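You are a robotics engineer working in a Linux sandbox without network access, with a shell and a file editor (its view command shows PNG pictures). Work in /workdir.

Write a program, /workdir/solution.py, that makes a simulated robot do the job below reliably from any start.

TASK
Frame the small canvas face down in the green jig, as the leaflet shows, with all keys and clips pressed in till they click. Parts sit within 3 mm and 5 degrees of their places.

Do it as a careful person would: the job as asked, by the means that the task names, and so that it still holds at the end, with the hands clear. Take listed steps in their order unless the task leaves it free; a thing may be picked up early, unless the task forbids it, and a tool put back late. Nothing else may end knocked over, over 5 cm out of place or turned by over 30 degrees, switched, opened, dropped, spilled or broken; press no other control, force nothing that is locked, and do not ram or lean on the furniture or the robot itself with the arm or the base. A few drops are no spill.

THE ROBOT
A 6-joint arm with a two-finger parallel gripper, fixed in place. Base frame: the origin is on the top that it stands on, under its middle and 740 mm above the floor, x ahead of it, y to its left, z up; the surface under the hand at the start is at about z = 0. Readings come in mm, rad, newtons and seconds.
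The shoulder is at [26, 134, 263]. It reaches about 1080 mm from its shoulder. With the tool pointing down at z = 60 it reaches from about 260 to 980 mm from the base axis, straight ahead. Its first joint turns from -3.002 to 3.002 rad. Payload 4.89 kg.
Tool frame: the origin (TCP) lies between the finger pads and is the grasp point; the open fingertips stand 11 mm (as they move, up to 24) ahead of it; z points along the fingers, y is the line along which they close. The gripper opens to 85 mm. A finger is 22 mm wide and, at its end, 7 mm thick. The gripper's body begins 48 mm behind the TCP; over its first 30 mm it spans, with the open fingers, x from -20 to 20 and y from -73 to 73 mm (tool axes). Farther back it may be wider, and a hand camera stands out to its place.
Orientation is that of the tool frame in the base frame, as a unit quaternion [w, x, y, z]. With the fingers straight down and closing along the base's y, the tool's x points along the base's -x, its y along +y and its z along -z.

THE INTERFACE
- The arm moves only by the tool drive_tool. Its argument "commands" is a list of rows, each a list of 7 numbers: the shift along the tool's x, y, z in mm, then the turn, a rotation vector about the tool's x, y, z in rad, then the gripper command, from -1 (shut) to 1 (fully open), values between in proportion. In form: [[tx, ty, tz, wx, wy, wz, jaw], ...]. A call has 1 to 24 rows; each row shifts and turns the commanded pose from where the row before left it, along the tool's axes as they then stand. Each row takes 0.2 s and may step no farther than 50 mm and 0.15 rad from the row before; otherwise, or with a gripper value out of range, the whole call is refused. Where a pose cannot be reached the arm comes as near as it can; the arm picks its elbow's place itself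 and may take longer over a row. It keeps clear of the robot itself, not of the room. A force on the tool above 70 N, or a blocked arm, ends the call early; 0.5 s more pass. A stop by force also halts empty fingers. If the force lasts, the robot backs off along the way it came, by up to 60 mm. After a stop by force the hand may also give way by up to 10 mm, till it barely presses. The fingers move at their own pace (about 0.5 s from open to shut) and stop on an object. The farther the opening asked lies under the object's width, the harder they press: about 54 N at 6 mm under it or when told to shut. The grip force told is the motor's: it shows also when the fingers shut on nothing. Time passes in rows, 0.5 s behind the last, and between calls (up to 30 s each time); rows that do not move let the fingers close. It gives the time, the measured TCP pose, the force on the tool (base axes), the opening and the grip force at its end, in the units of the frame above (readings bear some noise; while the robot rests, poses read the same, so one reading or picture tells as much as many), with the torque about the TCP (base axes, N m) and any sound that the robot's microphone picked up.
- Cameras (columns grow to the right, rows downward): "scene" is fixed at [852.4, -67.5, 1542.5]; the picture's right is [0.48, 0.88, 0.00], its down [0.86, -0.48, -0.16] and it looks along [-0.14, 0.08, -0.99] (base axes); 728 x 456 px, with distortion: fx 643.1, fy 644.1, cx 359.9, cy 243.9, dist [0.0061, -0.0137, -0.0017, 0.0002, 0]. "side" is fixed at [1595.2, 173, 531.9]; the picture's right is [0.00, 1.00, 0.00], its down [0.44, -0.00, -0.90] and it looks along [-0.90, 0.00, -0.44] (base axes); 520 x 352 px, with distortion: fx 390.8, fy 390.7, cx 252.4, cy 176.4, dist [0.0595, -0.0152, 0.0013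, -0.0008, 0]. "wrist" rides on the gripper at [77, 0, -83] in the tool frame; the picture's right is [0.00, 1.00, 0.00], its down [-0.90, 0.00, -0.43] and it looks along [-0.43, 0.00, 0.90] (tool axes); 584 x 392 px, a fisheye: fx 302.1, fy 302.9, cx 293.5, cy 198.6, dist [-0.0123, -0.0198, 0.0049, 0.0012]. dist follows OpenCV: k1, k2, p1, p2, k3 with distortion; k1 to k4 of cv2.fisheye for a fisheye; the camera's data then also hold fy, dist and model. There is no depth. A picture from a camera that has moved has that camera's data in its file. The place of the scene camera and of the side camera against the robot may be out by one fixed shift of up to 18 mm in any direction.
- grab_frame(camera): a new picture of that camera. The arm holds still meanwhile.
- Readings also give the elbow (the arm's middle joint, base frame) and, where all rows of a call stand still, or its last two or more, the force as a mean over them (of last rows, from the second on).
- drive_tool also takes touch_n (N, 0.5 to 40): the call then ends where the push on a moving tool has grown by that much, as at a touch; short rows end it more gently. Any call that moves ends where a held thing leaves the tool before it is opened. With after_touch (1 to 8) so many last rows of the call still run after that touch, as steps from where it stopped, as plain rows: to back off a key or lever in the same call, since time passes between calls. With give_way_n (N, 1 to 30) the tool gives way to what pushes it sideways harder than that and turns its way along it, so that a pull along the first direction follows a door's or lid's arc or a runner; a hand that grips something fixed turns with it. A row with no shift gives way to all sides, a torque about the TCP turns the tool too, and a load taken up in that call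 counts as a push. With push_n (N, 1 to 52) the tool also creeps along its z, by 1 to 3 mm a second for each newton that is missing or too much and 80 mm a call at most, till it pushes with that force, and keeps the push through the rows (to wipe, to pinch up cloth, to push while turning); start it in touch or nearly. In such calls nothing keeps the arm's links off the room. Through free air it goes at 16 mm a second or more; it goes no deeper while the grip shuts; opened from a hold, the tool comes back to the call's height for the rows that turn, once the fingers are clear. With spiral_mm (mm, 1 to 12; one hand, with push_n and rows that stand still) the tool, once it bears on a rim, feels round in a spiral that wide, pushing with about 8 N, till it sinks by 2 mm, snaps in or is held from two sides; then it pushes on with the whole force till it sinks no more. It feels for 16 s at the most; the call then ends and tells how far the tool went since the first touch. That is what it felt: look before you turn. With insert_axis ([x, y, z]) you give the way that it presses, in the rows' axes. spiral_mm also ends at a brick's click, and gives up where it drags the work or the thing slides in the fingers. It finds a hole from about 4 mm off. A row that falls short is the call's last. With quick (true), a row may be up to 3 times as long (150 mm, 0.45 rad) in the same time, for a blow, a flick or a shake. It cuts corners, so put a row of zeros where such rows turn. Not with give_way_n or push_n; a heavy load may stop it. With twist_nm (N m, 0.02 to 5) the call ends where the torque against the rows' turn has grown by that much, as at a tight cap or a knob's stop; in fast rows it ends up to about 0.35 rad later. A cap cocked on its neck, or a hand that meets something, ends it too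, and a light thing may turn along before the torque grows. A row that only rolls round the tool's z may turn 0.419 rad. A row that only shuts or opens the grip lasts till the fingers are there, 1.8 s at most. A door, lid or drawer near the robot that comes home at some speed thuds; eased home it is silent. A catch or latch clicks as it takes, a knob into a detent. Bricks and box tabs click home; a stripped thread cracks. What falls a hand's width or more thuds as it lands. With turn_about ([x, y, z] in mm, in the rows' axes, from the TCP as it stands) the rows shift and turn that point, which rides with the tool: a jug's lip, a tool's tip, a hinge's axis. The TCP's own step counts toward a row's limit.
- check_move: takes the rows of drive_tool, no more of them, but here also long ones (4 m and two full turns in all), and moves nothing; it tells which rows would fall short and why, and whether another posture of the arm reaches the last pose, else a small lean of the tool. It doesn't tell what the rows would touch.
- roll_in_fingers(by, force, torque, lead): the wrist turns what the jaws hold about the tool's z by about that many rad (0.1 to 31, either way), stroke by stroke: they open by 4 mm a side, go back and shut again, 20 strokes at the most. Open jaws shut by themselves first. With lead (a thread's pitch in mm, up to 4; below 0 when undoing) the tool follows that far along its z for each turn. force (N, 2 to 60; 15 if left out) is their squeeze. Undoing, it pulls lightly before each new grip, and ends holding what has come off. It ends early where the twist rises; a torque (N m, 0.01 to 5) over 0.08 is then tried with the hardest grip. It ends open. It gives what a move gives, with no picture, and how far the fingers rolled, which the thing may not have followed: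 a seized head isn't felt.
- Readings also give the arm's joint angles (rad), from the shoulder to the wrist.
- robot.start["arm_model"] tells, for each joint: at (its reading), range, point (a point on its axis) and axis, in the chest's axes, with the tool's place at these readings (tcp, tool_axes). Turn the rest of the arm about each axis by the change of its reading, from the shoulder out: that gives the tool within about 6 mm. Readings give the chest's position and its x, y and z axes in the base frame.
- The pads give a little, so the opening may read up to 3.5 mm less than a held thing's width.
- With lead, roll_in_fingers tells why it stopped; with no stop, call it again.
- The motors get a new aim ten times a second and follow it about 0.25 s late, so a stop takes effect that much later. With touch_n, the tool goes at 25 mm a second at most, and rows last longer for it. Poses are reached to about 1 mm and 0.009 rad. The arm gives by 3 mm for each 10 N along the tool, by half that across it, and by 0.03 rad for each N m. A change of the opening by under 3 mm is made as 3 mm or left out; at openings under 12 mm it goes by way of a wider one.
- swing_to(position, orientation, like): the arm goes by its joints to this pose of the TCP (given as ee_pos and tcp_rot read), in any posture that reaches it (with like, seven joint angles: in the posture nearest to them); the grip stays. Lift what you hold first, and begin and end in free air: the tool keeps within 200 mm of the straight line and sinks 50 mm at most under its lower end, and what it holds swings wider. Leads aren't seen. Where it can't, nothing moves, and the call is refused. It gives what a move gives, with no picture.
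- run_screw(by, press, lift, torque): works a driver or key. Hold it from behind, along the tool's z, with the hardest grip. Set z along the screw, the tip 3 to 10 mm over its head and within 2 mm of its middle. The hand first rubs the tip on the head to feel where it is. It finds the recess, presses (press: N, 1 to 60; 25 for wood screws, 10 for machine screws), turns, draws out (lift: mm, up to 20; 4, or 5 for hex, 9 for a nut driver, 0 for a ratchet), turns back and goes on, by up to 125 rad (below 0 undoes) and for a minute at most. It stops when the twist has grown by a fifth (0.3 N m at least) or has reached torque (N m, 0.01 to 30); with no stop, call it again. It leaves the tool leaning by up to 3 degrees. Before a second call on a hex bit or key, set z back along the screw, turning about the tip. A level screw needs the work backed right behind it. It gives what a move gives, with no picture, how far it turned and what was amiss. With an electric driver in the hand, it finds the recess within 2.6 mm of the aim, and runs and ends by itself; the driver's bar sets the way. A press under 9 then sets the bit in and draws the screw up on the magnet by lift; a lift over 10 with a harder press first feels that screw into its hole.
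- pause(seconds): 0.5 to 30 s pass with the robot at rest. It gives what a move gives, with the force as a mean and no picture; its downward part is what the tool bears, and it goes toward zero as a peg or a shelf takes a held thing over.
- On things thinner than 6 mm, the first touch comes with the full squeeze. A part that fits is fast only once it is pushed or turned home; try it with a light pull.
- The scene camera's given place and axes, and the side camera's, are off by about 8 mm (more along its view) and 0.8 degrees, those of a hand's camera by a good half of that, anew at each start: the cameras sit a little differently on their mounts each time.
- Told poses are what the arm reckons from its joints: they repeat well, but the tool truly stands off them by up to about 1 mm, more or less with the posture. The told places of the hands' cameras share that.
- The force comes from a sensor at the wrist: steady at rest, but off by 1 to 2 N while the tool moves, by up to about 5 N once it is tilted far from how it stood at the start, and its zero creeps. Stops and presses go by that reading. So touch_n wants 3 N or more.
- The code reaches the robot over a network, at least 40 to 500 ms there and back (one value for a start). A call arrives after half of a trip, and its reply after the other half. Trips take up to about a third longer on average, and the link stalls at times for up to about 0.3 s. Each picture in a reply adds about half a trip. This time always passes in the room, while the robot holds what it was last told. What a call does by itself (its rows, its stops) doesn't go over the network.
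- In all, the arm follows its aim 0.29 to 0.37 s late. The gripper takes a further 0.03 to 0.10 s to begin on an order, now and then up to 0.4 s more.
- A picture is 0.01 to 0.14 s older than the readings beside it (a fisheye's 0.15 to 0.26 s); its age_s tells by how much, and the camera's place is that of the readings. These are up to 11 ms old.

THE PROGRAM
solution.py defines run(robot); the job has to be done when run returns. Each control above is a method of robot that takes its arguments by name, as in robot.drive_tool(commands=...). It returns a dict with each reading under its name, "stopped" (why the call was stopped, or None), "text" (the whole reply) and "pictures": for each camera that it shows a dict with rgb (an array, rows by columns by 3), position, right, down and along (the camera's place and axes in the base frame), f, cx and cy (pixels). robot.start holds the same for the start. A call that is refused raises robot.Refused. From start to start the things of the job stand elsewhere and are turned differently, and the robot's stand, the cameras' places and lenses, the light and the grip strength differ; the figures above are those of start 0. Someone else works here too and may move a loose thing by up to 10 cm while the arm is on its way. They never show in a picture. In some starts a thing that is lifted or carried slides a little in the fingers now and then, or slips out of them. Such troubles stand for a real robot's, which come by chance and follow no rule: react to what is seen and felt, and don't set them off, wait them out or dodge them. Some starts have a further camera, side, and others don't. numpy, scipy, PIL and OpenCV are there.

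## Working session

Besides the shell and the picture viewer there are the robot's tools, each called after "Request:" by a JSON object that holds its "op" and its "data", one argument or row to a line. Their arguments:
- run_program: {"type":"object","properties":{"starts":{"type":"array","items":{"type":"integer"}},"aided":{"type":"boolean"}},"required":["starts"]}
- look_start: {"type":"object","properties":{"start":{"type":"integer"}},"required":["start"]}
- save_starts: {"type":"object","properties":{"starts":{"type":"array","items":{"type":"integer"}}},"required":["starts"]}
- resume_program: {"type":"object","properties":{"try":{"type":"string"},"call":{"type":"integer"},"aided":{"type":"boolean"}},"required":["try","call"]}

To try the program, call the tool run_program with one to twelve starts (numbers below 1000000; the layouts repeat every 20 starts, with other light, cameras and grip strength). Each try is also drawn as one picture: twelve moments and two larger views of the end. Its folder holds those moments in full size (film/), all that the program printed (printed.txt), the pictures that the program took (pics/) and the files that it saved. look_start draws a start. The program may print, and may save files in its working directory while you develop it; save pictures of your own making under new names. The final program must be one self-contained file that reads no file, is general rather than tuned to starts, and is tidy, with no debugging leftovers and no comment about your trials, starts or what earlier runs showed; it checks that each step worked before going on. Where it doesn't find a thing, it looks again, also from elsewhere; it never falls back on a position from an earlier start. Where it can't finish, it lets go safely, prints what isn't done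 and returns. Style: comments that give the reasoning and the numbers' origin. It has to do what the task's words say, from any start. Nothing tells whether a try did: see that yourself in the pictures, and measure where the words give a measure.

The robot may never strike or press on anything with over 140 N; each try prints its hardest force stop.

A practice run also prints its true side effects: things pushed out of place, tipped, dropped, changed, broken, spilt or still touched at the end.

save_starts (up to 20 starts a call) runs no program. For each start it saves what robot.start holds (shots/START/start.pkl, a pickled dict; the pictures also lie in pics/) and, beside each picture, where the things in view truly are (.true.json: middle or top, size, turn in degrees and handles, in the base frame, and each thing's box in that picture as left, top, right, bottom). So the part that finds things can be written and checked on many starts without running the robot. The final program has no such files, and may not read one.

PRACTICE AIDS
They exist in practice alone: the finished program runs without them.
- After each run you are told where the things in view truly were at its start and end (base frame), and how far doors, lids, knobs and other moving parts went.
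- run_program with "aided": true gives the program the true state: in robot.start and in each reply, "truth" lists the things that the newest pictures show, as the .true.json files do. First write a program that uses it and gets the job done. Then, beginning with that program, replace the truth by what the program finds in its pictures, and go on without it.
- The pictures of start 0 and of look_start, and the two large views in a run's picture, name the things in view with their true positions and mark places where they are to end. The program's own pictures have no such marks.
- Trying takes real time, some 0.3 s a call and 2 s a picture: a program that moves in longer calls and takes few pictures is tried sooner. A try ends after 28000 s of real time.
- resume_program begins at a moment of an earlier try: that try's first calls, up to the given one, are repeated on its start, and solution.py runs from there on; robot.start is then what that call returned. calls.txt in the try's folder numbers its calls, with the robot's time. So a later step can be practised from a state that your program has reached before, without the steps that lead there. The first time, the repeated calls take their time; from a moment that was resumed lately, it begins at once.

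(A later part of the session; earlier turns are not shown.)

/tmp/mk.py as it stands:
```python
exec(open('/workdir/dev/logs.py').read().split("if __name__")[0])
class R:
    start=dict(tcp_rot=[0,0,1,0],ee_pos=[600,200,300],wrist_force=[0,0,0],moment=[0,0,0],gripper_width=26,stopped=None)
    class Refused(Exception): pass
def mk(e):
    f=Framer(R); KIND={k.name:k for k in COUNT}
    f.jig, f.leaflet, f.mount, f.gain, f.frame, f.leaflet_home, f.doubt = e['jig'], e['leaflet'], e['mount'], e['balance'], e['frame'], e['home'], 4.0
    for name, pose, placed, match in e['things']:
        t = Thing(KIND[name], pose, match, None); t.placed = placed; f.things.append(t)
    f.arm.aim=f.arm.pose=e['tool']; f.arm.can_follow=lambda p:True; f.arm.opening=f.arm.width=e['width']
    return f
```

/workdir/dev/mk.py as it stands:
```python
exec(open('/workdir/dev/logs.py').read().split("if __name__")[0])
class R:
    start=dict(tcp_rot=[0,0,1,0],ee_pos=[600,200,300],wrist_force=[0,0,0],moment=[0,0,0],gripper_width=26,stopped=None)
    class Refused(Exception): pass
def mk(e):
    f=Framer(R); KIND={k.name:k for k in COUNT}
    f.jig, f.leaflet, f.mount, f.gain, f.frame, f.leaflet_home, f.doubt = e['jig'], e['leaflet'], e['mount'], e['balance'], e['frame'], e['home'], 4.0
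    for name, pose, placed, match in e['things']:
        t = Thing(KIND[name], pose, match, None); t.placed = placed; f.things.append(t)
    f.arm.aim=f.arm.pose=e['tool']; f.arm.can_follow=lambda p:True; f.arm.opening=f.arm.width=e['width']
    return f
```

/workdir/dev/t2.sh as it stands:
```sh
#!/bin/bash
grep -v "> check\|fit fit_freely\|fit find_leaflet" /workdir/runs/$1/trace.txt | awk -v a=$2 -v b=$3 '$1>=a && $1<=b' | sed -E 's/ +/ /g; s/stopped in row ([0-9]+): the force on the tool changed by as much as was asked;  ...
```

Request:
{"op": "run_program", "data": {
  "starts": [71,91,96,97,98,99,100,101,102,103,104,105]
}}

```text
start 71: the program ran to its end; ended at 1365 s after 851 calls; force stops 0; side effects: none; picture: runs/056_start71/film.png
truly, at the start (base frame, mm): long frame moulding middle [417.0, -68.0, 12.0], turned 134.0 degrees; short frame moulding middle [292.0, -150.0, 12.0], turned 133.0 degrees; long frame moulding middle [347.0, -105.0, 12.0], turned -47.0 degrees; short frame moulding middle [233.0, -231.0, 12.0], turned -44.0 degrees; small canvas middle [957.0, 357.0, 9.0], turned -120.0 degrees; dovetail key middle [711.0, 364.0, 8.0], turned 14.0 degrees; canvas clip middle [572.0, 399.0, 7.0], turned -41.0 degrees; dovetail key middle [645.0, 614.0, 8.0], turned 153.0 degrees; canvas clip middle [493.0, 313.0, 7.0], turned -96.0 degrees; dovetail key middle [594.0, 604.0, 8.0], turned -130.0 degrees; canvas clip middle [774.0, 289.0, 7.0], turned -143.0 degrees; dovetail key middle [826.0, 204.0, 8.0], turned 83.0 degrees; canvas clip middle [823.0, 483.0, 7.0], turned 37.0 degrees; leaflet middle [300.0, 320.0, 133.0], turned 45.0 degrees; clip holder middle [728.0, 488.0, 8.0], turned 45.0 degrees
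truly, at the end (base frame, mm): long frame moulding middle [523.0, 184.0, 24.0], turned -135.0 degrees; short frame moulding middle [502.0, 15.0, 24.0], turned -45.0 degrees; long frame moulding middle [672.0, 36.0, 24.0], turned 45.0 degrees; short frame moulding middle [693.0, 205.0, 24.0], turned 135.0 degrees; small canvas middle [598.0, 110.0, 27.0], turned -135.0 degrees; dovetail key middle [423.0, 89.0, 28.0], turned 45.0 degrees; canvas clip middle [687.0, 199.0, 37.0], turned 135.0 degrees; dovetail key middle [772.0, 131.0, 28.0], turned -135.0 degrees; canvas clip middle [666.0, 42.0, 37.0], turned 43.0 degrees; dovetail key middle [619.0, 284.0, 28.0], turned 136.0 degrees; canvas clip middle [530.0, 178.0, 37.0], turned -134.0 degrees; dovetail key middle [576.0, -64.0, 28.0], turned -45.0 degrees; canvas clip middle [508.0, 21.0, 37.0], turned -45.0 degrees; leaflet middle [297.0, 322.0, 133.0], turned 45.0 degrees; clip holder middle [728.0, 488.0, 8.0], turned 45.0 degrees
[c851 p83] the canvas is framed
[c851 p83] robot 1365 s, real 1492 s, cpu 100 s

start 91: the program ran to its end; ended at 1600 s after 1019 calls; force stops 0; side effects: none; picture: runs/056_start91/film.png
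truly, at the start (base frame, mm): long frame moulding middle [417.0, -68.0, 12.0], turned 134.0 degrees; short frame moulding middle [292.0, -150.0, 12.0], turned 133.0 degrees; long frame moulding middle [347.0, -105.0, 12.0], turned -47.0 degrees; short frame moulding middle [233.0, -231.0, 12.0], turned -44.0 degrees; small canvas middle [957.0, 357.0, 9.0], turned -120.0 degrees; dovetail key middle [711.0, 364.0, 8.0], turned 14.0 degrees; canvas clip middle [572.0, 399.0, 7.0], turned -41.0 degrees; dovetail key middle [645.0, 614.0, 8.0], turned 153.0 degrees; canvas clip middle [493.0, 313.0, 7.0], turned -96.0 degrees; dovetail key middle [594.0, 604.0, 8.0], turned -130.0 degrees; canvas clip middle [774.0, 289.0, 7.0], turned -143.0 degrees; dovetail key middle [826.0, 204.0, 8.0], turned 83.0 degrees; canvas clip middle [823.0, 483.0, 7.0], turned 37.0 degrees; leaflet middle [300.0, 320.0, 133.0], turned 45.0 degrees; clip holder middle [728.0, 488.0, 8.0], turned 45.0 degrees
truly, at the end (base frame, mm): long frame moulding middle [524.0, 183.0, 24.0], turned -135.0 degrees; short frame moulding middle [693.0, 205.0, 24.0], turned 135.0 degrees; long frame moulding middle [672.0, 35.0, 24.0], turned 45.0 degrees; short frame moulding middle [503.0, 14.0, 24.0], turned -45.0 degrees; small canvas middle [597.0, 109.0, 27.0], turned -135.0 degrees; dovetail key middle [424.0, 89.0, 28.0], turned 45.0 degrees; canvas clip middle [687.0, 199.0, 37.0], turned 134.0 degrees; dovetail key middle [772.0, 130.0, 28.0], turned -135.0 degrees; canvas clip middle [666.0, 41.0, 37.0], turned 45.0 degrees; dovetail key middle [619.0, 283.0, 28.0], turned 134.0 degrees; canvas clip middle [530.0, 178.0, 37.0], turned -133.0 degrees; dovetail key middle [576.0,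 -65.0, 28.0], turned -44.0 degrees; canvas clip middle [509.0, 20.0, 37.0], turned -44.0 degrees; leaflet middle [299.0, 321.0, 133.0], turned 45.0 degrees; clip holder middle [728.0, 488.0, 8.0], turned 45.0 degrees
[c664 p67] trying again: stopped in row 17: the held thing left the tool; the commanded pose is now the measured one
[c678 p70] trying again: a clip was not where it had been
[c827 p83] trying again: stopped in row 17: the held thing left the tool; the commanded pose is now the measured one
[c853 p86] trying again: the jaws did not close on a clip as they should
[c1019 p101] the canvas is framed
[c1019 p101] robot 1600 s, real 1842 s, cpu 158 s

start 96: the program ran to its end; ended at 1376 s after 1037 calls; force stops 0; side effects: none; picture: runs/056_start96/film.png
truly, at the start (base frame, mm): long frame moulding middle [372.0, 155.0, 12.0], turned -4.0 degrees; short frame moulding middle [353.0, 10.0, 12.0], turned -176.0 degrees; long frame moulding middle [334.0, 80.0, 12.0], turned 0.0 degrees; short frame moulding middle [369.0, -111.0, 12.0], turned 4.0 degrees; small canvas middle [426.0, 773.0, 9.0], turned 96.0 degrees; dovetail key middle [129.0, 453.0, 8.0], turned -39.0 degrees; canvas clip middle [128.0, 622.0, 7.0], turned 47.0 degrees; dovetail key middle [281.0, 619.0, 8.0], turned -26.0 degrees; canvas clip middle [376.0, 586.0, 9.0], turned 70.0 degrees; dovetail key middle [128.0, 935.0, 8.0], turned 0.0 degrees; canvas clip middle [36.0, 673.0, 7.0], turned -63.0 degrees; dovetail key middle [107.0, 891.0, 8.0], turned 6.0 degrees; canvas clip middle [258.0, 737.0, 7.0], turned 13.0 degrees; leaflet middle [-14.0, 406.0, 133.0], turned 90.0 degrees; proof sheet middle [-450.0, 400.0, 160.0], its own corners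 [[-345.0, 549.0, 160.0], [-555.0, 549.0, 160.0], [-555.0, 252.0, 160.0], [-345.0, 252.0, 160.0]], 100% lying open
truly, at the end (base frame, mm): long frame moulding middle [450.0, 400.0, 24.0], turned 90.0 degrees; short frame moulding middle [345.0, 535.0, 24.0], turned 180.0 degrees; long frame moulding middle [240.0, 400.0, 24.0], turned -90.0 degrees; short frame moulding middle [345.0, 265.0, 24.0], turned 0.0 degrees; small canvas middle [345.0, 400.0, 27.0], turned 90.0 degrees; dovetail key middle [453.0, 262.0, 28.0], turned 0.0 degrees; canvas clip middle [441.0, 400.0, 37.0], turned 90.0 degrees; dovetail key middle [237.0, 538.0, 28.0], turned 0.0 degrees; canvas clip middle [345.0, 274.0, 37.0], turned 1.0 degrees; dovetail key middle [237.0, 262.0, 28.0], turned 90.0 degrees; canvas clip middle [345.0, 526.0, 37.0], turned -179.0 degrees; dovetail key middle [453.0, 538.0, 28.0], turned 89.0 degrees; canvas clip middle [249.0, 400.0, 37.0], turned -90.0 degrees; leaflet middle [-15.0, 406.0, 133.0], turned 90.0 degrees; clip holder middle [170.0, 760.0, 8.0], turned 90.0 degrees
[c218 p32] trying again: a short moulding did not go into its place
[c242 p35] trying again: a short moulding was not where it had been
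[c251 p37] trying again: a short moulding was not where it had been
[c309 p41] trying again: a short moulding did not go into its place
[c1037 p100] the canvas is framed
[c1037 p100] robot 1376 s, real 1618 s, cpu 140 s

start 97: the program ran to its end; ended at 1628 s after 1001 calls; force stops 0; side effects: none; picture: runs/056_start97/film.png
truly, at the start (base frame, mm): long frame moulding middle [399.0, -10.0, 12.0], turned 128.0 degrees; short frame moulding middle [321.0, -163.0, 12.0], turned 141.0 degrees; long frame moulding middle [292.0, -24.0, 12.0], turned -44.0 degrees; short frame moulding middle [241.0, -222.0, 12.0], turned -54.0 degrees; small canvas middle [927.0, 316.0, 9.0], turned 46.0 degrees; dovetail key middle [860.0, 562.0, 8.0], turned 133.0 degrees; canvas clip middle [847.0, 468.0, 7.0], turned -16.0 degrees; dovetail key middle [518.0, 316.0, 8.0], turned -118.0 degrees; canvas clip middle [727.0, 337.0, 7.0], turned -110.0 degrees; dovetail key middle [906.0, 594.0, 8.0], turned 166.0 degrees; canvas clip middle [606.0, 497.0, 7.0], turned -175.0 degrees; dovetail key middle [595.0, 394.0, 8.0], turned -48.0 degrees; canvas clip middle [718.0, 617.0, 7.0], turned 172.0 degrees; leaflet middle [325.0, 320.0, 133.0], turned 43.0 degrees
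truly, at the end (base frame, mm): long frame moulding middle [672.0, 35.0, 24.0], turned 45.0 degrees; short frame moulding middle [503.0, 14.0, 24.0], turned -45.0 degrees; long frame moulding middle [524.0, 184.0, 24.0], turned -135.0 degrees; short frame moulding middle [693.0, 205.0, 24.0], turned 135.0 degrees; small canvas middle [598.0, 110.0, 27.0], turned 45.0 degrees; dovetail key middle [772.0, 130.0, 28.0], turned -135.0 degrees; canvas clip middle [509.0, 20.0, 37.0], turned -45.0 degrees; dovetail key middle [577.0, -65.0, 28.0], turned 137.0 degrees; canvas clip middle [666.0, 41.0, 37.0], turned 44.0 degrees; dovetail key middle [424.0, 88.0, 28.0], turned -135.0 degrees; canvas clip middle [530.0, 178.0, 37.0], turned -136.0 degrees; dovetail key middle [619.0, 284.0, 28.0], turned -45.0 degrees; canvas clip middle [687.0, 199.0, 37.0], turned 135.0 degrees; leaflet middle [322.0, 322.0, 133.0], turned 43.0 degrees; clip holder middle [728.0, 488.0, 8.0], turned 45.0 degrees
[c134 p23] trying again: a long moulding was not where it had been
[c143 p25] trying again: a long moulding was not where it had been
[c209 p31] trying again: stopped in row 5: the held thing left the tool; the commanded pose is now the measured one
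[c1001 p96] the canvas is framed
[c1001 p96] robot 1628 s, real 1838 s, cpu 152 s

start 98: the program ran to its end; ended at 1386 s after 1003 calls; force stops 0; side effects: none; picture: runs/056_start98/film.png
truly, at the start (base frame, mm): long frame moulding middle [369.0, -65.0, 12.0], turned 127.0 degrees; short frame moulding middle [263.0, -192.0, 12.0], turned 133.0 degrees; long frame moulding middle [344.0, -169.0, 12.0], turned -44.0 degrees; short frame moulding middle [238.0, -271.0, 12.0], turned -50.0 degrees; small canvas middle [840.0, 291.0, 9.0], turned -124.0 degrees; dovetail key middle [518.0, 257.0, 8.0], turned 93.0 degrees; canvas clip middle [904.0, 519.0, 7.0], turned -160.0 degrees; dovetail key middle [525.0, 456.0, 8.0], turned -113.0 degrees; canvas clip middle [507.0, 311.0, 7.0], turned -35.0 degrees; dovetail key middle [646.0, 319.0, 8.0], turned 116.0 degrees; canvas clip middle [947.0, 466.0, 7.0], turned -106.0 degrees; dovetail key middle [486.0, 397.0, 8.0], turned 169.0 degrees; canvas clip middle [706.0, 609.0, 7.0], turned 21.0 degrees; clip holder middle [693.0, 453.0, 8.0], turned 45.0 degrees; leaflet middle [309.0, 259.0, 133.0], turned 47.0 degrees
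truly, at the end (base frame, mm): long frame moulding middle [489.0, 149.0, 24.0], turned -135.0 degrees; short frame moulding middle [468.0, -21.0, 24.0], turned -45.0 degrees; long frame moulding middle [637.0, 1.0, 24.0], turned 45.0 degrees; short frame moulding middle [657.0, 170.0, 24.0], turned 135.0 degrees; small canvas middle [563.0, 75.0, 27.0], turned -135.0 degrees; dovetail key middle [542.0, -100.0, 28.0], turned -45.0 degrees; canvas clip middle [630.0, 7.0, 37.0], turned 46.0 degrees; dovetail key middle [389.0, 53.0, 28.0], turned -135.0 degrees; canvas clip middle [495.0, 143.0, 37.0], turned -135.0 degrees; dovetail key middle [736.0, 96.0, 28.0], turned 45.0 degrees; canvas clip middle [651.0, 164.0, 37.0], turned 135.0 degrees; dovetail key middle [583.0, 249.0, 28.0], turned 135.0 degrees; canvas clip middle [474.0, -15.0, 37.0], turned -46.0 degrees; leaflet middle [307.0, 262.0, 133.0], turned 46.0 degrees; clip holder middle [693.0, 453.0, 8.0], turned 45.0 degrees
[c460 p49] trying again: a key was not where it had been
[c1003 p92] the canvas is framed
[c1003 p92] robot 1386 s, real 1659 s, cpu 133 s

start 99: the simulator could not run this start; take another

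start 100: the program ran to its end; ended at 1517 s after 1075 calls; force stops 0; side effects: none; picture: runs/056_start100/film.png
truly, at the start (base frame, mm): long frame moulding middle [391.0, -26.0, 12.0], turned 136.0 degrees; short frame moulding middle [298.0, -134.0, 12.0], turned 134.0 degrees; long frame moulding middle [387.0, -135.0, 12.0], turned -46.0 degrees; short frame moulding middle [267.0, -258.0, 12.0], turned -25.0 degrees; small canvas middle [940.0, 392.0, 9.0], turned -121.0 degrees; dovetail key middle [782.0, 244.0, 8.0], turned -44.0 degrees; canvas clip middle [482.0, 278.0, 7.0], turned -42.0 degrees; dovetail key middle [807.0, 645.0, 8.0], turned 75.0 degrees; canvas clip middle [686.0, 357.0, 7.0], turned -128.0 degrees; dovetail key middle [816.0, 212.0, 8.0], turned 86.0 degrees; canvas clip middle [594.0, 388.0, 7.0], turned 110.0 degrees; dovetail key middle [610.0, 496.0, 8.0], turned 46.0 degrees; canvas clip middle [561.0, 464.0, 7.0], turned -150.0 degrees; leaflet middle [310.0, 310.0, 133.0], turned 48.0 degrees; clip holder middle [728.0, 488.0, 8.0], turned 45.0 degrees
truly, at the end (base frame, mm): long frame moulding middle [524.0, 184.0, 24.0], turned -135.0 degrees; short frame moulding middle [503.0, 15.0, 24.0], turned -45.0 degrees; long frame moulding middle [671.0, 36.0, 24.0], turned 45.0 degrees; short frame moulding middle [693.0, 205.0, 24.0], turned 135.0 degrees; small canvas middle [597.0, 110.0, 27.0], turned -135.0 degrees; dovetail key middle [619.0, 284.0, 28.0], turned -45.0 degrees; canvas clip middle [687.0, 199.0, 37.0], turned 135.0 degrees; dovetail key middle [424.0, 89.0, 28.0], turned -135.0 degrees; canvas clip middle [530.0, 178.0, 37.0], turned -135.0 degrees; dovetail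 key middle [576.0, -64.0, 28.0], turned -46.0 degrees; canvas clip middle [666.0, 43.0, 37.0], turned 43.0 degrees; dovetail key middle [771.0, 132.0, 28.0], turned 46.0 degrees; canvas clip middle [509.0, 21.0, 37.0], turned -46.0 degrees; leaflet middle [309.0, 311.0, 133.0], turned 48.0 degrees
[c136 p23] trying again: stopped in row 10: the held thing left the tool; the commanded pose is now the measured one
[c597 p61] trying again: stopped in row 7: the held thing left the tool; the commanded pose is now the measured one
[c1075 p101] the canvas is framed
[c1075 p101] robot 1517 s, real 1809 s, cpu 161 s

start 101: the program ran to its end; ended at 1216 s after 841 calls; force stops 0; side effects: none; picture: runs/056_start101/film.png
truly, at the start (base frame, mm): long frame moulding middle [392.0, -24.0, 12.0], turned 141.0 degrees; short frame moulding middle [331.0, -181.0, 12.0], turned 136.0 degrees; long frame moulding middle [345.0, -98.0, 12.0], turned -42.0 degrees; short frame moulding middle [276.0, -253.0, 12.0], turned -35.0 degrees; small canvas middle [886.0, 344.0, 9.0], turned 44.0 degrees; dovetail key middle [693.0, 319.0, 8.0], turned 103.0 degrees; canvas clip middle [662.0, 358.0, 7.0], turned 154.0 degrees; dovetail key middle [737.0, 271.0, 8.0], turned 137.0 degrees; canvas clip middle [955.0, 524.0, 7.0], turned -43.0 degrees; dovetail key middle [605.0, 370.0, 8.0], turned 84.0 degrees; canvas clip middle [636.0, 527.0, 7.0], turned -133.0 degrees; dovetail key middle [826.0, 623.0, 8.0], turned 102.0 degrees; canvas clip middle [501.0, 332.0, 7.0], turned -67.0 degrees; leaflet middle [337.0, 370.0, 133.0], turned 45.0 degrees
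truly, at the end (base frame, mm): long frame moulding middle [524.0, 184.0, 24.0], turned -135.0 degrees; short frame moulding middle [693.0, 205.0, 24.0], turned 135.0 degrees; long frame moulding middle [672.0, 36.0, 24.0], turned 45.0 degrees; short frame moulding middle [503.0, 15.0, 24.0], turned -45.0 degrees; small canvas middle [598.0, 109.0, 27.0], turned 45.0 degrees; dovetail key middle [619.0, 284.0, 28.0], turned -46.0 degrees; canvas clip middle [687.0, 199.0, 37.0], turned 135.0 degrees; dovetail key middle [577.0, -64.0, 28.0], turned 136.0 degrees; canvas clip middle [509.0, 21.0, 37.0], turned -44.0 degrees; dovetail key middle [772.0, 131.0, 28.0], turned 45.0 degrees; canvas clip middle [531.0, 178.0, 37.0], turned -132.0 degrees; dovetail key middle [424.0, 89.0, 28.0], turned 46.0 degrees; canvas clip middle [666.0, 42.0, 37.0], turned 45.0 degrees; leaflet middle [337.0, 373.0, 133.0], turned 44.0 degrees; clip holder middle [728.0, 488.0, 8.0], turned 45.0 degrees
[c841 p81] the canvas is framed
[c841 p81] robot 1216 s, real 1456 s, cpu 115 s

start 102: the program ran to its end; ended at 1753 s after 969 calls; force stops 0; side effects: none; picture: runs/056_start102/film.png
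truly, at the start (base frame, mm): long frame moulding middle [396.0, -88.0, 12.0], turned 139.0 degrees; short frame moulding middle [273.0, -205.0, 12.0], turned -44.0 degrees; long frame moulding middle [306.0, -115.0, 12.0], turned -42.0 degrees; short frame moulding middle [252.0, -322.0, 12.0], turned -46.0 degrees; small canvas middle [864.0, 338.0, 9.0], turned 139.0 degrees; dovetail key middle [703.0, 279.0, 8.0], turned -150.0 degrees; canvas clip middle [523.0, 416.0, 7.0], turned -67.0 degrees; dovetail key middle [857.0, 163.0, 8.0], turned -45.0 degrees; canvas clip middle [546.0, 543.0, 7.0], turned 34.0 degrees; dovetail key middle [458.0, 228.0, 8.0], turned 167.0 degrees; canvas clip middle [772.0, 594.0, 7.0], turned 73.0 degrees; dovetail key middle [558.0, 455.0, 8.0], turned -53.0 degrees; canvas clip middle [596.0, 342.0, 7.0], turned 177.0 degrees; leaflet middle [279.0, 229.0, 133.0], turned 54.0 degrees; clip holder middle [693.0, 453.0, 8.0], turned 45.0 degrees
truly, at the end (base frame, mm): long frame moulding middle [488.0, 148.0, 24.0], turned -135.0 degrees; short frame moulding middle [467.0, -21.0, 24.0], turned -45.0 degrees; long frame moulding middle [637.0, 0.0, 24.0], turned 45.0 degrees; short frame moulding middle [658.0, 169.0, 24.0], turned 135.0 degrees; small canvas middle [561.0, 74.0, 27.0], turned 45.0 degrees; dovetail key middle [737.0, 95.0, 28.0], turned -135.0 degrees; canvas clip middle [494.0, 142.0, 37.0], turned -136.0 degrees; dovetail key middle [584.0, 248.0, 28.0], turned -45.0 degrees; canvas clip middle [631.0, 6.0, 37.0], turned 45.0 degrees; dovetail key middle [541.0, -100.0, 28.0], turned 135.0 degrees; canvas clip middle [473.0, -15.0, 37.0], turned -45.0 degrees; dovetail key middle [388.0, 53.0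, 28.0], turned -135.0 degrees; canvas clip middle [652.0, 163.0, 37.0], turned 134.0 degrees; leaflet middle [278.0, 230.0, 133.0], turned 54.0 degrees; clip holder middle [693.0, 453.0, 8.0], turned 45.0 degrees
[c787 p77] trying again: there is no better place for the leaflet
[c795 p79] trying again: there is no better place for the leaflet
[c969 p99] the canvas is framed
[c969 p99] robot 1752 s, real 2000 s, cpu 167 s

start 103: the program ran to its end; ended at 1540 s after 1102 calls; force stops 0; side effects: none; picture: runs/056_start103/film.png
truly, at the start (base frame, mm): long frame moulding middle [409.0, -15.0, 12.0], turned 137.0 degrees; short frame moulding middle [318.0, -176.0, 12.0], turned 132.0 degrees; long frame moulding middle [323.0, -67.0, 12.0], turned -49.0 degrees; short frame moulding middle [231.0, -244.0, 12.0], turned -58.0 degrees; small canvas middle [865.0, 347.0, 9.0], turned 44.0 degrees; dovetail key middle [492.0, 309.0, 8.0], turned 71.0 degrees; canvas clip middle [455.0, 497.0, 7.0], turned 23.0 degrees; dovetail key middle [551.0, 406.0, 8.0], turned -131.0 degrees; canvas clip middle [796.0, 489.0, 7.0], turned -42.0 degrees; dovetail key middle [684.0, 315.0, 8.0], turned 42.0 degrees; canvas clip middle [612.0, 654.0, 7.0], turned 99.0 degrees; dovetail key middle [837.0, 634.0, 8.0], turned -113.0 degrees; canvas clip middle [927.0, 541.0, 7.0], turned -34.0 degrees; leaflet middle [297.0, 334.0, 133.0], turned 48.0 degrees
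truly, at the end (base frame, mm): long frame moulding middle [488.0, 219.0, 24.0], turned -135.0 degrees; short frame moulding middle [657.0, 241.0, 24.0], turned 135.0 degrees; long frame moulding middle [636.0, 71.0, 24.0], turned 45.0 degrees; short frame moulding middle [467.0, 49.0, 24.0], turned -45.0 degrees; small canvas middle [561.0, 146.0, 27.0], turned 45.0 degrees; dovetail key middle [736.0, 166.0, 28.0], turned 46.0 degrees; canvas clip middle [494.0, 213.0, 37.0], turned -135.0 degrees; dovetail key middle [583.0, 320.0, 28.0], turned 135.0 degrees; canvas clip middle [473.0, 55.0, 37.0], turned -46.0 degrees; dovetail key middle [541.0, -29.0, 28.0], turned -45.0 degrees; canvas clip middle [630.0, 77.0, 37.0], turned 44.0 degrees; dovetail key middle [388.0, 123.0, 28.0], turned 135.0 degrees; canvas clip middle [651.0, 235.0, 37.0], turned 134.0 degrees; leaflet middle [297.0, 337.0, 133.0], turned 48.0 degrees
[c509 p54] trying again: stopped in row 14: the held thing left the tool; the commanded pose is now the measured one
[c645 p68] trying again: a clip was not where it had been
[c668 p71] trying again: stopped in row 5: the held thing left the tool; the commanded pose is now the measured one
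[c698 p74] trying again: the jaws did not close on a clip as they should
[c1102 p107] the canvas is framed
[c1102 p107] robot 1540 s, real 1882 s, cpu 163 s

start 104: the program ran to its end; ended at 1444 s after 1025 calls; force stops 0; side effects: none; picture: runs/056_start104/film.png
truly, at the start (base frame, mm): long frame moulding middle [397.0, 0.0, 12.0], turned 134.0 degrees; short frame moulding middle [295.0, -144.0, 12.0], turned 133.0 degrees; long frame moulding middle [348.0, -76.0, 12.0], turned -41.0 degrees; short frame moulding middle [278.0, -290.0, 12.0], turned -32.0 degrees; small canvas middle [917.0, 339.0, 9.0], turned -145.0 degrees; dovetail key middle [653.0, 364.0, 8.0], turned -10.0 degrees; canvas clip middle [501.0, 469.0, 7.0], turned 49.0 degrees; dovetail key middle [842.0, 476.0, 8.0], turned -50.0 degrees; canvas clip middle [707.0, 644.0, 7.0], turned -109.0 degrees; dovetail key middle [888.0, 545.0, 8.0], turned 97.0 degrees; canvas clip middle [811.0, 193.0, 7.0], turned 69.0 degrees; dovetail key middle [505.0, 575.0, 8.0], turned 30.0 degrees; canvas clip middle [765.0, 409.0, 7.0], turned -133.0 degrees; leaflet middle [297.0, 297.0, 133.0], turned 41.0 degrees; clip holder middle [728.0, 488.0, 8.0], turned 45.0 degrees
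truly, at the end (base frame, mm): long frame moulding middle [523.0, 184.0, 24.0], turned -135.0 degrees; short frame moulding middle [502.0, 15.0, 24.0], turned -45.0 degrees; long frame moulding middle [671.0, 36.0, 24.0], turned 45.0 degrees; short frame moulding middle [692.0, 205.0, 24.0], turned 135.0 degrees; small canvas middle [598.0, 109.0, 27.0], turned 45.0 degrees; dovetail key middle [618.0, 283.0, 28.0], turned -45.0 degrees; canvas clip middle [529.0, 178.0, 37.0], turned -136.0 degrees; dovetail key middle [771.0, 131.0, 28.0], turned 45.0 degrees; canvas clip middle [686.0, 199.0, 37.0], turned 135.0 degrees; dovetail key middle [423.0, 89.0, 28.0], turned 45.0 degrees; canvas clip middle [509.0, 21.0, 37.0], turned -47.0 degrees; dovetail key middle [576.0, -64.0, 28.0], turned -46.0 degrees; canvas clip middle [665.0, 42.0, 37.0], turned 45.0 degrees; leaflet middle [294.0, 299.0, 133.0], turned 41.0 degrees
[c232 p31] trying again: stopped in row 12: the held thing left the tool; the commanded pose is now the measured one
[c872 p83] trying again: stopped in row 8: the held thing left the tool; the commanded pose is now the measured one
[c890 p87] trying again: what seemed to be a clip does not look like one
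[c926 p96] trying again: what seemed to be a clip does not look like one
[c934 p98] trying again: what seemed to be a clip does not look like one
[c938 p99] trying again: a clip was not where it had been
[c1025 p110] the canvas is framed
[c1025 p110] robot 1444 s, real 1758 s, cpu 188 s

start 105: the program ran to its end; ended at 1258 s after 876 calls; force stops 0; side effects: none; picture: runs/056_start105/film.png
truly, at the start (base frame, mm): long frame moulding middle [418.0, -32.0, 12.0], turned -43.0 degrees; short frame moulding middle [366.0, -205.0, 12.0], turned 141.0 degrees; long frame moulding middle [402.0, -109.0, 12.0], turned -44.0 degrees; short frame moulding middle [215.0, -228.0, 12.0], turned -40.0 degrees; small canvas middle [917.0, 346.0, 9.0], turned 39.0 degrees; dovetail key middle [494.0, 330.0, 8.0], turned -20.0 degrees; canvas clip middle [762.0, 434.0, 7.0], turned -97.0 degrees; dovetail key middle [715.0, 293.0, 8.0], turned 30.0 degrees; canvas clip middle [597.0, 450.0, 7.0], turned 140.0 degrees; dovetail key middle [545.0, 588.0, 8.0], turned -75.0 degrees; canvas clip middle [566.0, 529.0, 7.0], turned -126.0 degrees; dovetail key middle [694.0, 334.0, 8.0], turned 135.0 degrees; canvas clip middle [788.0, 644.0, 7.0], turned -57.0 degrees; leaflet middle [337.0, 370.0, 133.0], turned 45.0 degrees; clip holder middle [728.0, 488.0, 8.0], turned 45.0 degrees
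truly, at the end (base frame, mm): long frame moulding middle [672.0, 36.0, 24.0], turned 45.0 degrees; short frame moulding middle [693.0, 205.0, 24.0], turned 135.0 degrees; long frame moulding middle [524.0, 184.0, 24.0], turned -135.0 degrees; short frame moulding middle [503.0, 14.0, 24.0], turned -45.0 degrees; small canvas middle [598.0, 109.0, 27.0], turned -135.0 degrees; dovetail key middle [577.0, -65.0, 28.0], turned -45.0 degrees; canvas clip middle [530.0, 178.0, 37.0], turned -135.0 degrees; dovetail key middle [772.0, 131.0, 28.0], turned 45.0 degrees; canvas clip middle [666.0, 42.0, 37.0], turned 46.0 degrees; dovetail key middle [424.0, 89.0, 28.0], turned -135.0 degrees; canvas clip middle [687.0, 199.0, 37.0], turned 134.0 degrees; dovetail key middle [619.0, 284.0, 28.0], turned 135.0 degrees; canvas clip middle [509.0, 20.0, 37.0], turned -45.0 degrees; leaflet middle [336.0, 371.0, 133.0], turned 45.0 degrees; clip holder middle [728.0, 488.0, 8.0], turned 45.0 degrees
[c455 p52] trying again: a clip was not where it had been
[c876 p84] the canvas is framed
[c876 p84] robot 1258 s, real 1489 s, cpu 117 s
```

```bash
cd /workdir; diff -r src /tmp/src_056 && echo "src same as batch 056"; ls runs | tail -3; bash dev/t2.sh 056_start96 150 400 140
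```

```text
src same as batch 056
056_start96
056_start97
056_start98
157 p27 = True [ 0.6 -107.4 12.1]/-0.1 F [ 0.5 -0.8 -1.1] M [-0.01 0.08 -0.01] w 34.0
164 p28 fit check_frame 0.92 [ 0.4 -0.5 0. 0. 0. 0. ]
164 p28 fit check_frame 0.95 [ 0.6 0.9 0. 0. 0. -0.1]
164 p28 fill <seat short moulding [138. -0.]>
168 p29 take <short moulding [-512. -24. 12.] m0.90 f0> <g o46 w1.22>
173 p30 fit take 1.00 [-0. -0.4 0. 0. 0. 0.1]
173 p30 close_on <short moulding [-512. -24. 12.] m0.90 f0> <g o46 w1.22>
181 p30 = [-515.7 -24.7 0. ]/-86.0 F [ 0.82 -0.44 0.78] M [ 0.07 0.06 -0.02] w 34.0
181 p30 lay_moulding [138. 0. 12.]/90.0
186 p31 fit bring 0.66 [ 8. -1.5 -11.2 -0.1 -0.2 0. ]
199 p31 = False [139.3 1. 16.4]/89.9 F [-4. -4.3 10.1] M [-0.12 -0.38 -0.12] w 34.0
200 p31 lay_moulding [138. 0. 12.]/90.0
204 p32 fit bring 0.64 [-2. 0.2 1.5 -0. 6.1 -0.1]
210 p32 > TOUCH r5 [355.7 542.2 70.4] [ 1.1 0. -1.4]
217 p32 = False [139.8 1.5 18.1]/90.0 F [-3.9 -4.5 15.7] M [-0.25 -0.22 -0.09] w 34.0
218 p32 PRINT trying again: a short moulding did not go into its place
218 p32 recover a shor
219 p32 set_down [-240. -60. 0.]/-89.9
224 p33 fit bring 0.99 [-10.7 1.9 8.7 0.1 6.3 0. ]
230 p33 > TOUCH r6 [402.9 160.6 34.4] [ 1.3 -0.5 -0.9]
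232 p33 fill <seat short moulding [138. -0.]>
237 p34 take <short moulding [-390. -8. 12.] m0.87 f0> <g o46 w1.04>
242 p35 fit take 0.00 [0. 0. 0. 0. 0. 0.]
242 p35 PRINT trying again: a short moulding was not where it had been
242 p35 recover a shor
242 p35 fill <seat short moulding [138. -0.]>
247 p36 search_near 
251 p37 PRINT trying again: a short moulding was not where it had been
251 p37 recover a shor
251 p37 fill <seat short moulding [138. -0.]>
255 p38 take <short moulding [-405. 47. 12.] m0.87 f0> <g o46 w0.94>
260 p39 fit take 1.00 [-0. 0.6 0. 0. 0. -0.1]
260 p39 close_on <short moulding [-406. 47. 12.] m0.87 f0> <g o46 w0.94>
272 p39 = [-402.9 47. -0. ]/93.5 F [0.06 0.02 0.81] M [ 0.05 0.34 -0.05] w 34.0
272 p39 lay_moulding [138. 0. 12.]/90.0
277 p40 fit bring 0.78 [ -6.7 -2.2 -16.5 -0. 0.3 -0. ]
277 p40 fit bring 0.94 [-0.8 0.2 -2.2 -0. 0.5 0. ]
290 p40 = False [138. 1. 14.8]/90.3 F [-3.8 -3.4 8.9] M [-0.05 -0.35 -0.09] w 34.0
291 p40 lay_moulding [138. 0. 12.]/90.0
295 p41 fit bring 0.79 [ -6.7 -2.4 -16.8 -0. 0.3 -0.2]
295 p41 fit bring 0.94 [-0.9 0. -2.2 -0. 0.7 -0.2]
308 p41 = False [138.1 1.2 14.7]/89.8 F [-6.7 -8.5 9.8] M [ 0.06 -0.28 -0.07] w 34.0
309 p41 PRINT trying again: a short moulding did not go into its place
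309 p41 recover a shor
310 p41 set_down [400. 300. 0.]/29.9
314 p42 fit bring 1.00 [-1.1 0.2 -1.4 -0. 0.3 0.1]
320 p42 > TOUCH r6 [ 48.7 795.5 37.7] [ 0.8 -1.3 1.6]
322 p42 fill <seat short moulding [138. -0.]>
327 p43 take <short moulding [398. 303. 12.] m0.89 f0.5> <g o46 w1.22>
333 p44 fit take 1.00 [-0.5 0.1 0. 0. 0. 0. ]
333 p44 close_on <short moulding [397. 303. 12.] m0.89 f0.5> <g o46 w1.22>
345 p44 = [398.7 300. 0. ]/29.8 F [ 0.65 -0.47 0.24] M [-0.38 -0.09 -0.14] w 34.0
345 p44 lay_moulding [138. 0. 12.]/90.0
349 p45 fit bring 0.69 [ 8. -2.1 -8.9 -0. -0.4 0.1]
349 p45 fit bring 0.91 [ 0.7 -0.4 -0.2 -0. 0.2 0.1]
363 p45 = True [137.8 -0.3 13. ]/90.2 F [ 3.1 -2.3 -0.2] M [ 0.06 -0.21 0.05] w 34.0
370 p46 fit check_frame 0.94 [ 0.4 -0.6 0. 0. 0. -0.1]
370 p46 fit check_frame 0.91 [-0.8 -0.6 0. 0. 0. -0.1]
370 p46 fit check_frame 0.92 [ 0.8 -0.7 0. 0. 0. 0.1]
370 p46 fill <seat short moulding [-138. -0.]>
374 p47 take <short moulding [-236. -62. 12.] m0.87 f0.5> <g o46 w1.22>
380 p48 fit take 1.00 [ 0.2 -0.8 0. 0. 0. 0. ]
380 p48 close_on <short moulding [-237. -62. 12.] m0.87 f0.5> <g o46 w1.22>
392 p48 = [-239.7 -61.9 0. ]/-90.3 F [ 0.09 -1.04 1.13] M [ 0.11 -0.02 -0.02] w 34.0
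392 p48 lay_moulding [-138. 0. 12.]/-90.0
396 p49 fit bring 0.92 [-1. -0.4 1.1 -0. -0.1 0.2]
```

```bash
cd /workdir; ls; wc -l src/*; cat dev/build.sh; cat /tmp/b2.py; ls runs | tail -15
```

```text
__pycache__
dev
pics
runs
shots
solution.py
src
start0
view
   122 src/p1_geometry.py
   230 src/p2_arm.py
   179 src/p3_camera.py
   269 src/p4_parts.py
   298 src/p5_finding.py
   362 src/p6_bench.py
   112 src/p7_grasps.py
   440 src/p8_handling.py
   405 src/p9_job.py
  2417 total
#!/bin/bash
cd /workdir; if [ "$1" = final ]; then cat src/p*.py > solution.py; else cat src/p*.py dev/devlog.py $1 > solution.py; fi; python3 -m py_compile solution.py && echo built
exec(open('/workdir/dev/mk.py').read())
import glob
KIND={k.name:k for k in COUNT}
rows={}
for run in sorted(glob.glob('runs/048_*')+glob.glob('runs/038_*')):
    run=run[5:]
    for i,e in enumerate(load(run)):
        if not e['by'].startswith('bring'): continue
        kind=KIND[e['held'][0]]; grasp=e['held'][1]; reck=e['tool']@inv(grasp); v=mkview(e)
        closing=np.abs(grasp[:3,1])
        leeway = np.r_[np.interp(closing, [0, 1], [4, 1]), np.interp(closing, [0, 1], [0.004, 0.06])]
        out=[]
        for look in dict.fromkeys([kind.close_look, kind.look]):
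            pose,share,_=fit_outline(look,reck,[v],leeway,(8,5,3,2,1.5))
            d=inv(reck)@pose; out.append(np.r_[share,closing@d[:3,3],d[:3,3],np.degrees(turn_between(np.eye(4),d))])
            if share>0.6 and abs(out[-1][1])<2: break
        rows.setdefault(kind.name,[]).append(out[0])
        if len(out)>1 or not(share>0.6 and abs(out[-1][1])<2) or norm(out[-1][2:5])>2.5 and kind is not PICTURE: print(run,i,kind.name,*[o.round(1) for o in out])
for k,R in rows.items(): print(k,len(R),np.percentile(np.array(R)[:,1],[0,10,50,90,100]))
055_start92
055_start93
055_start94
055_start95
056_start100
056_start101
056_start102
056_start103
056_start104
056_start105
056_start71
056_start91
056_start96
056_start97
056_start98
```

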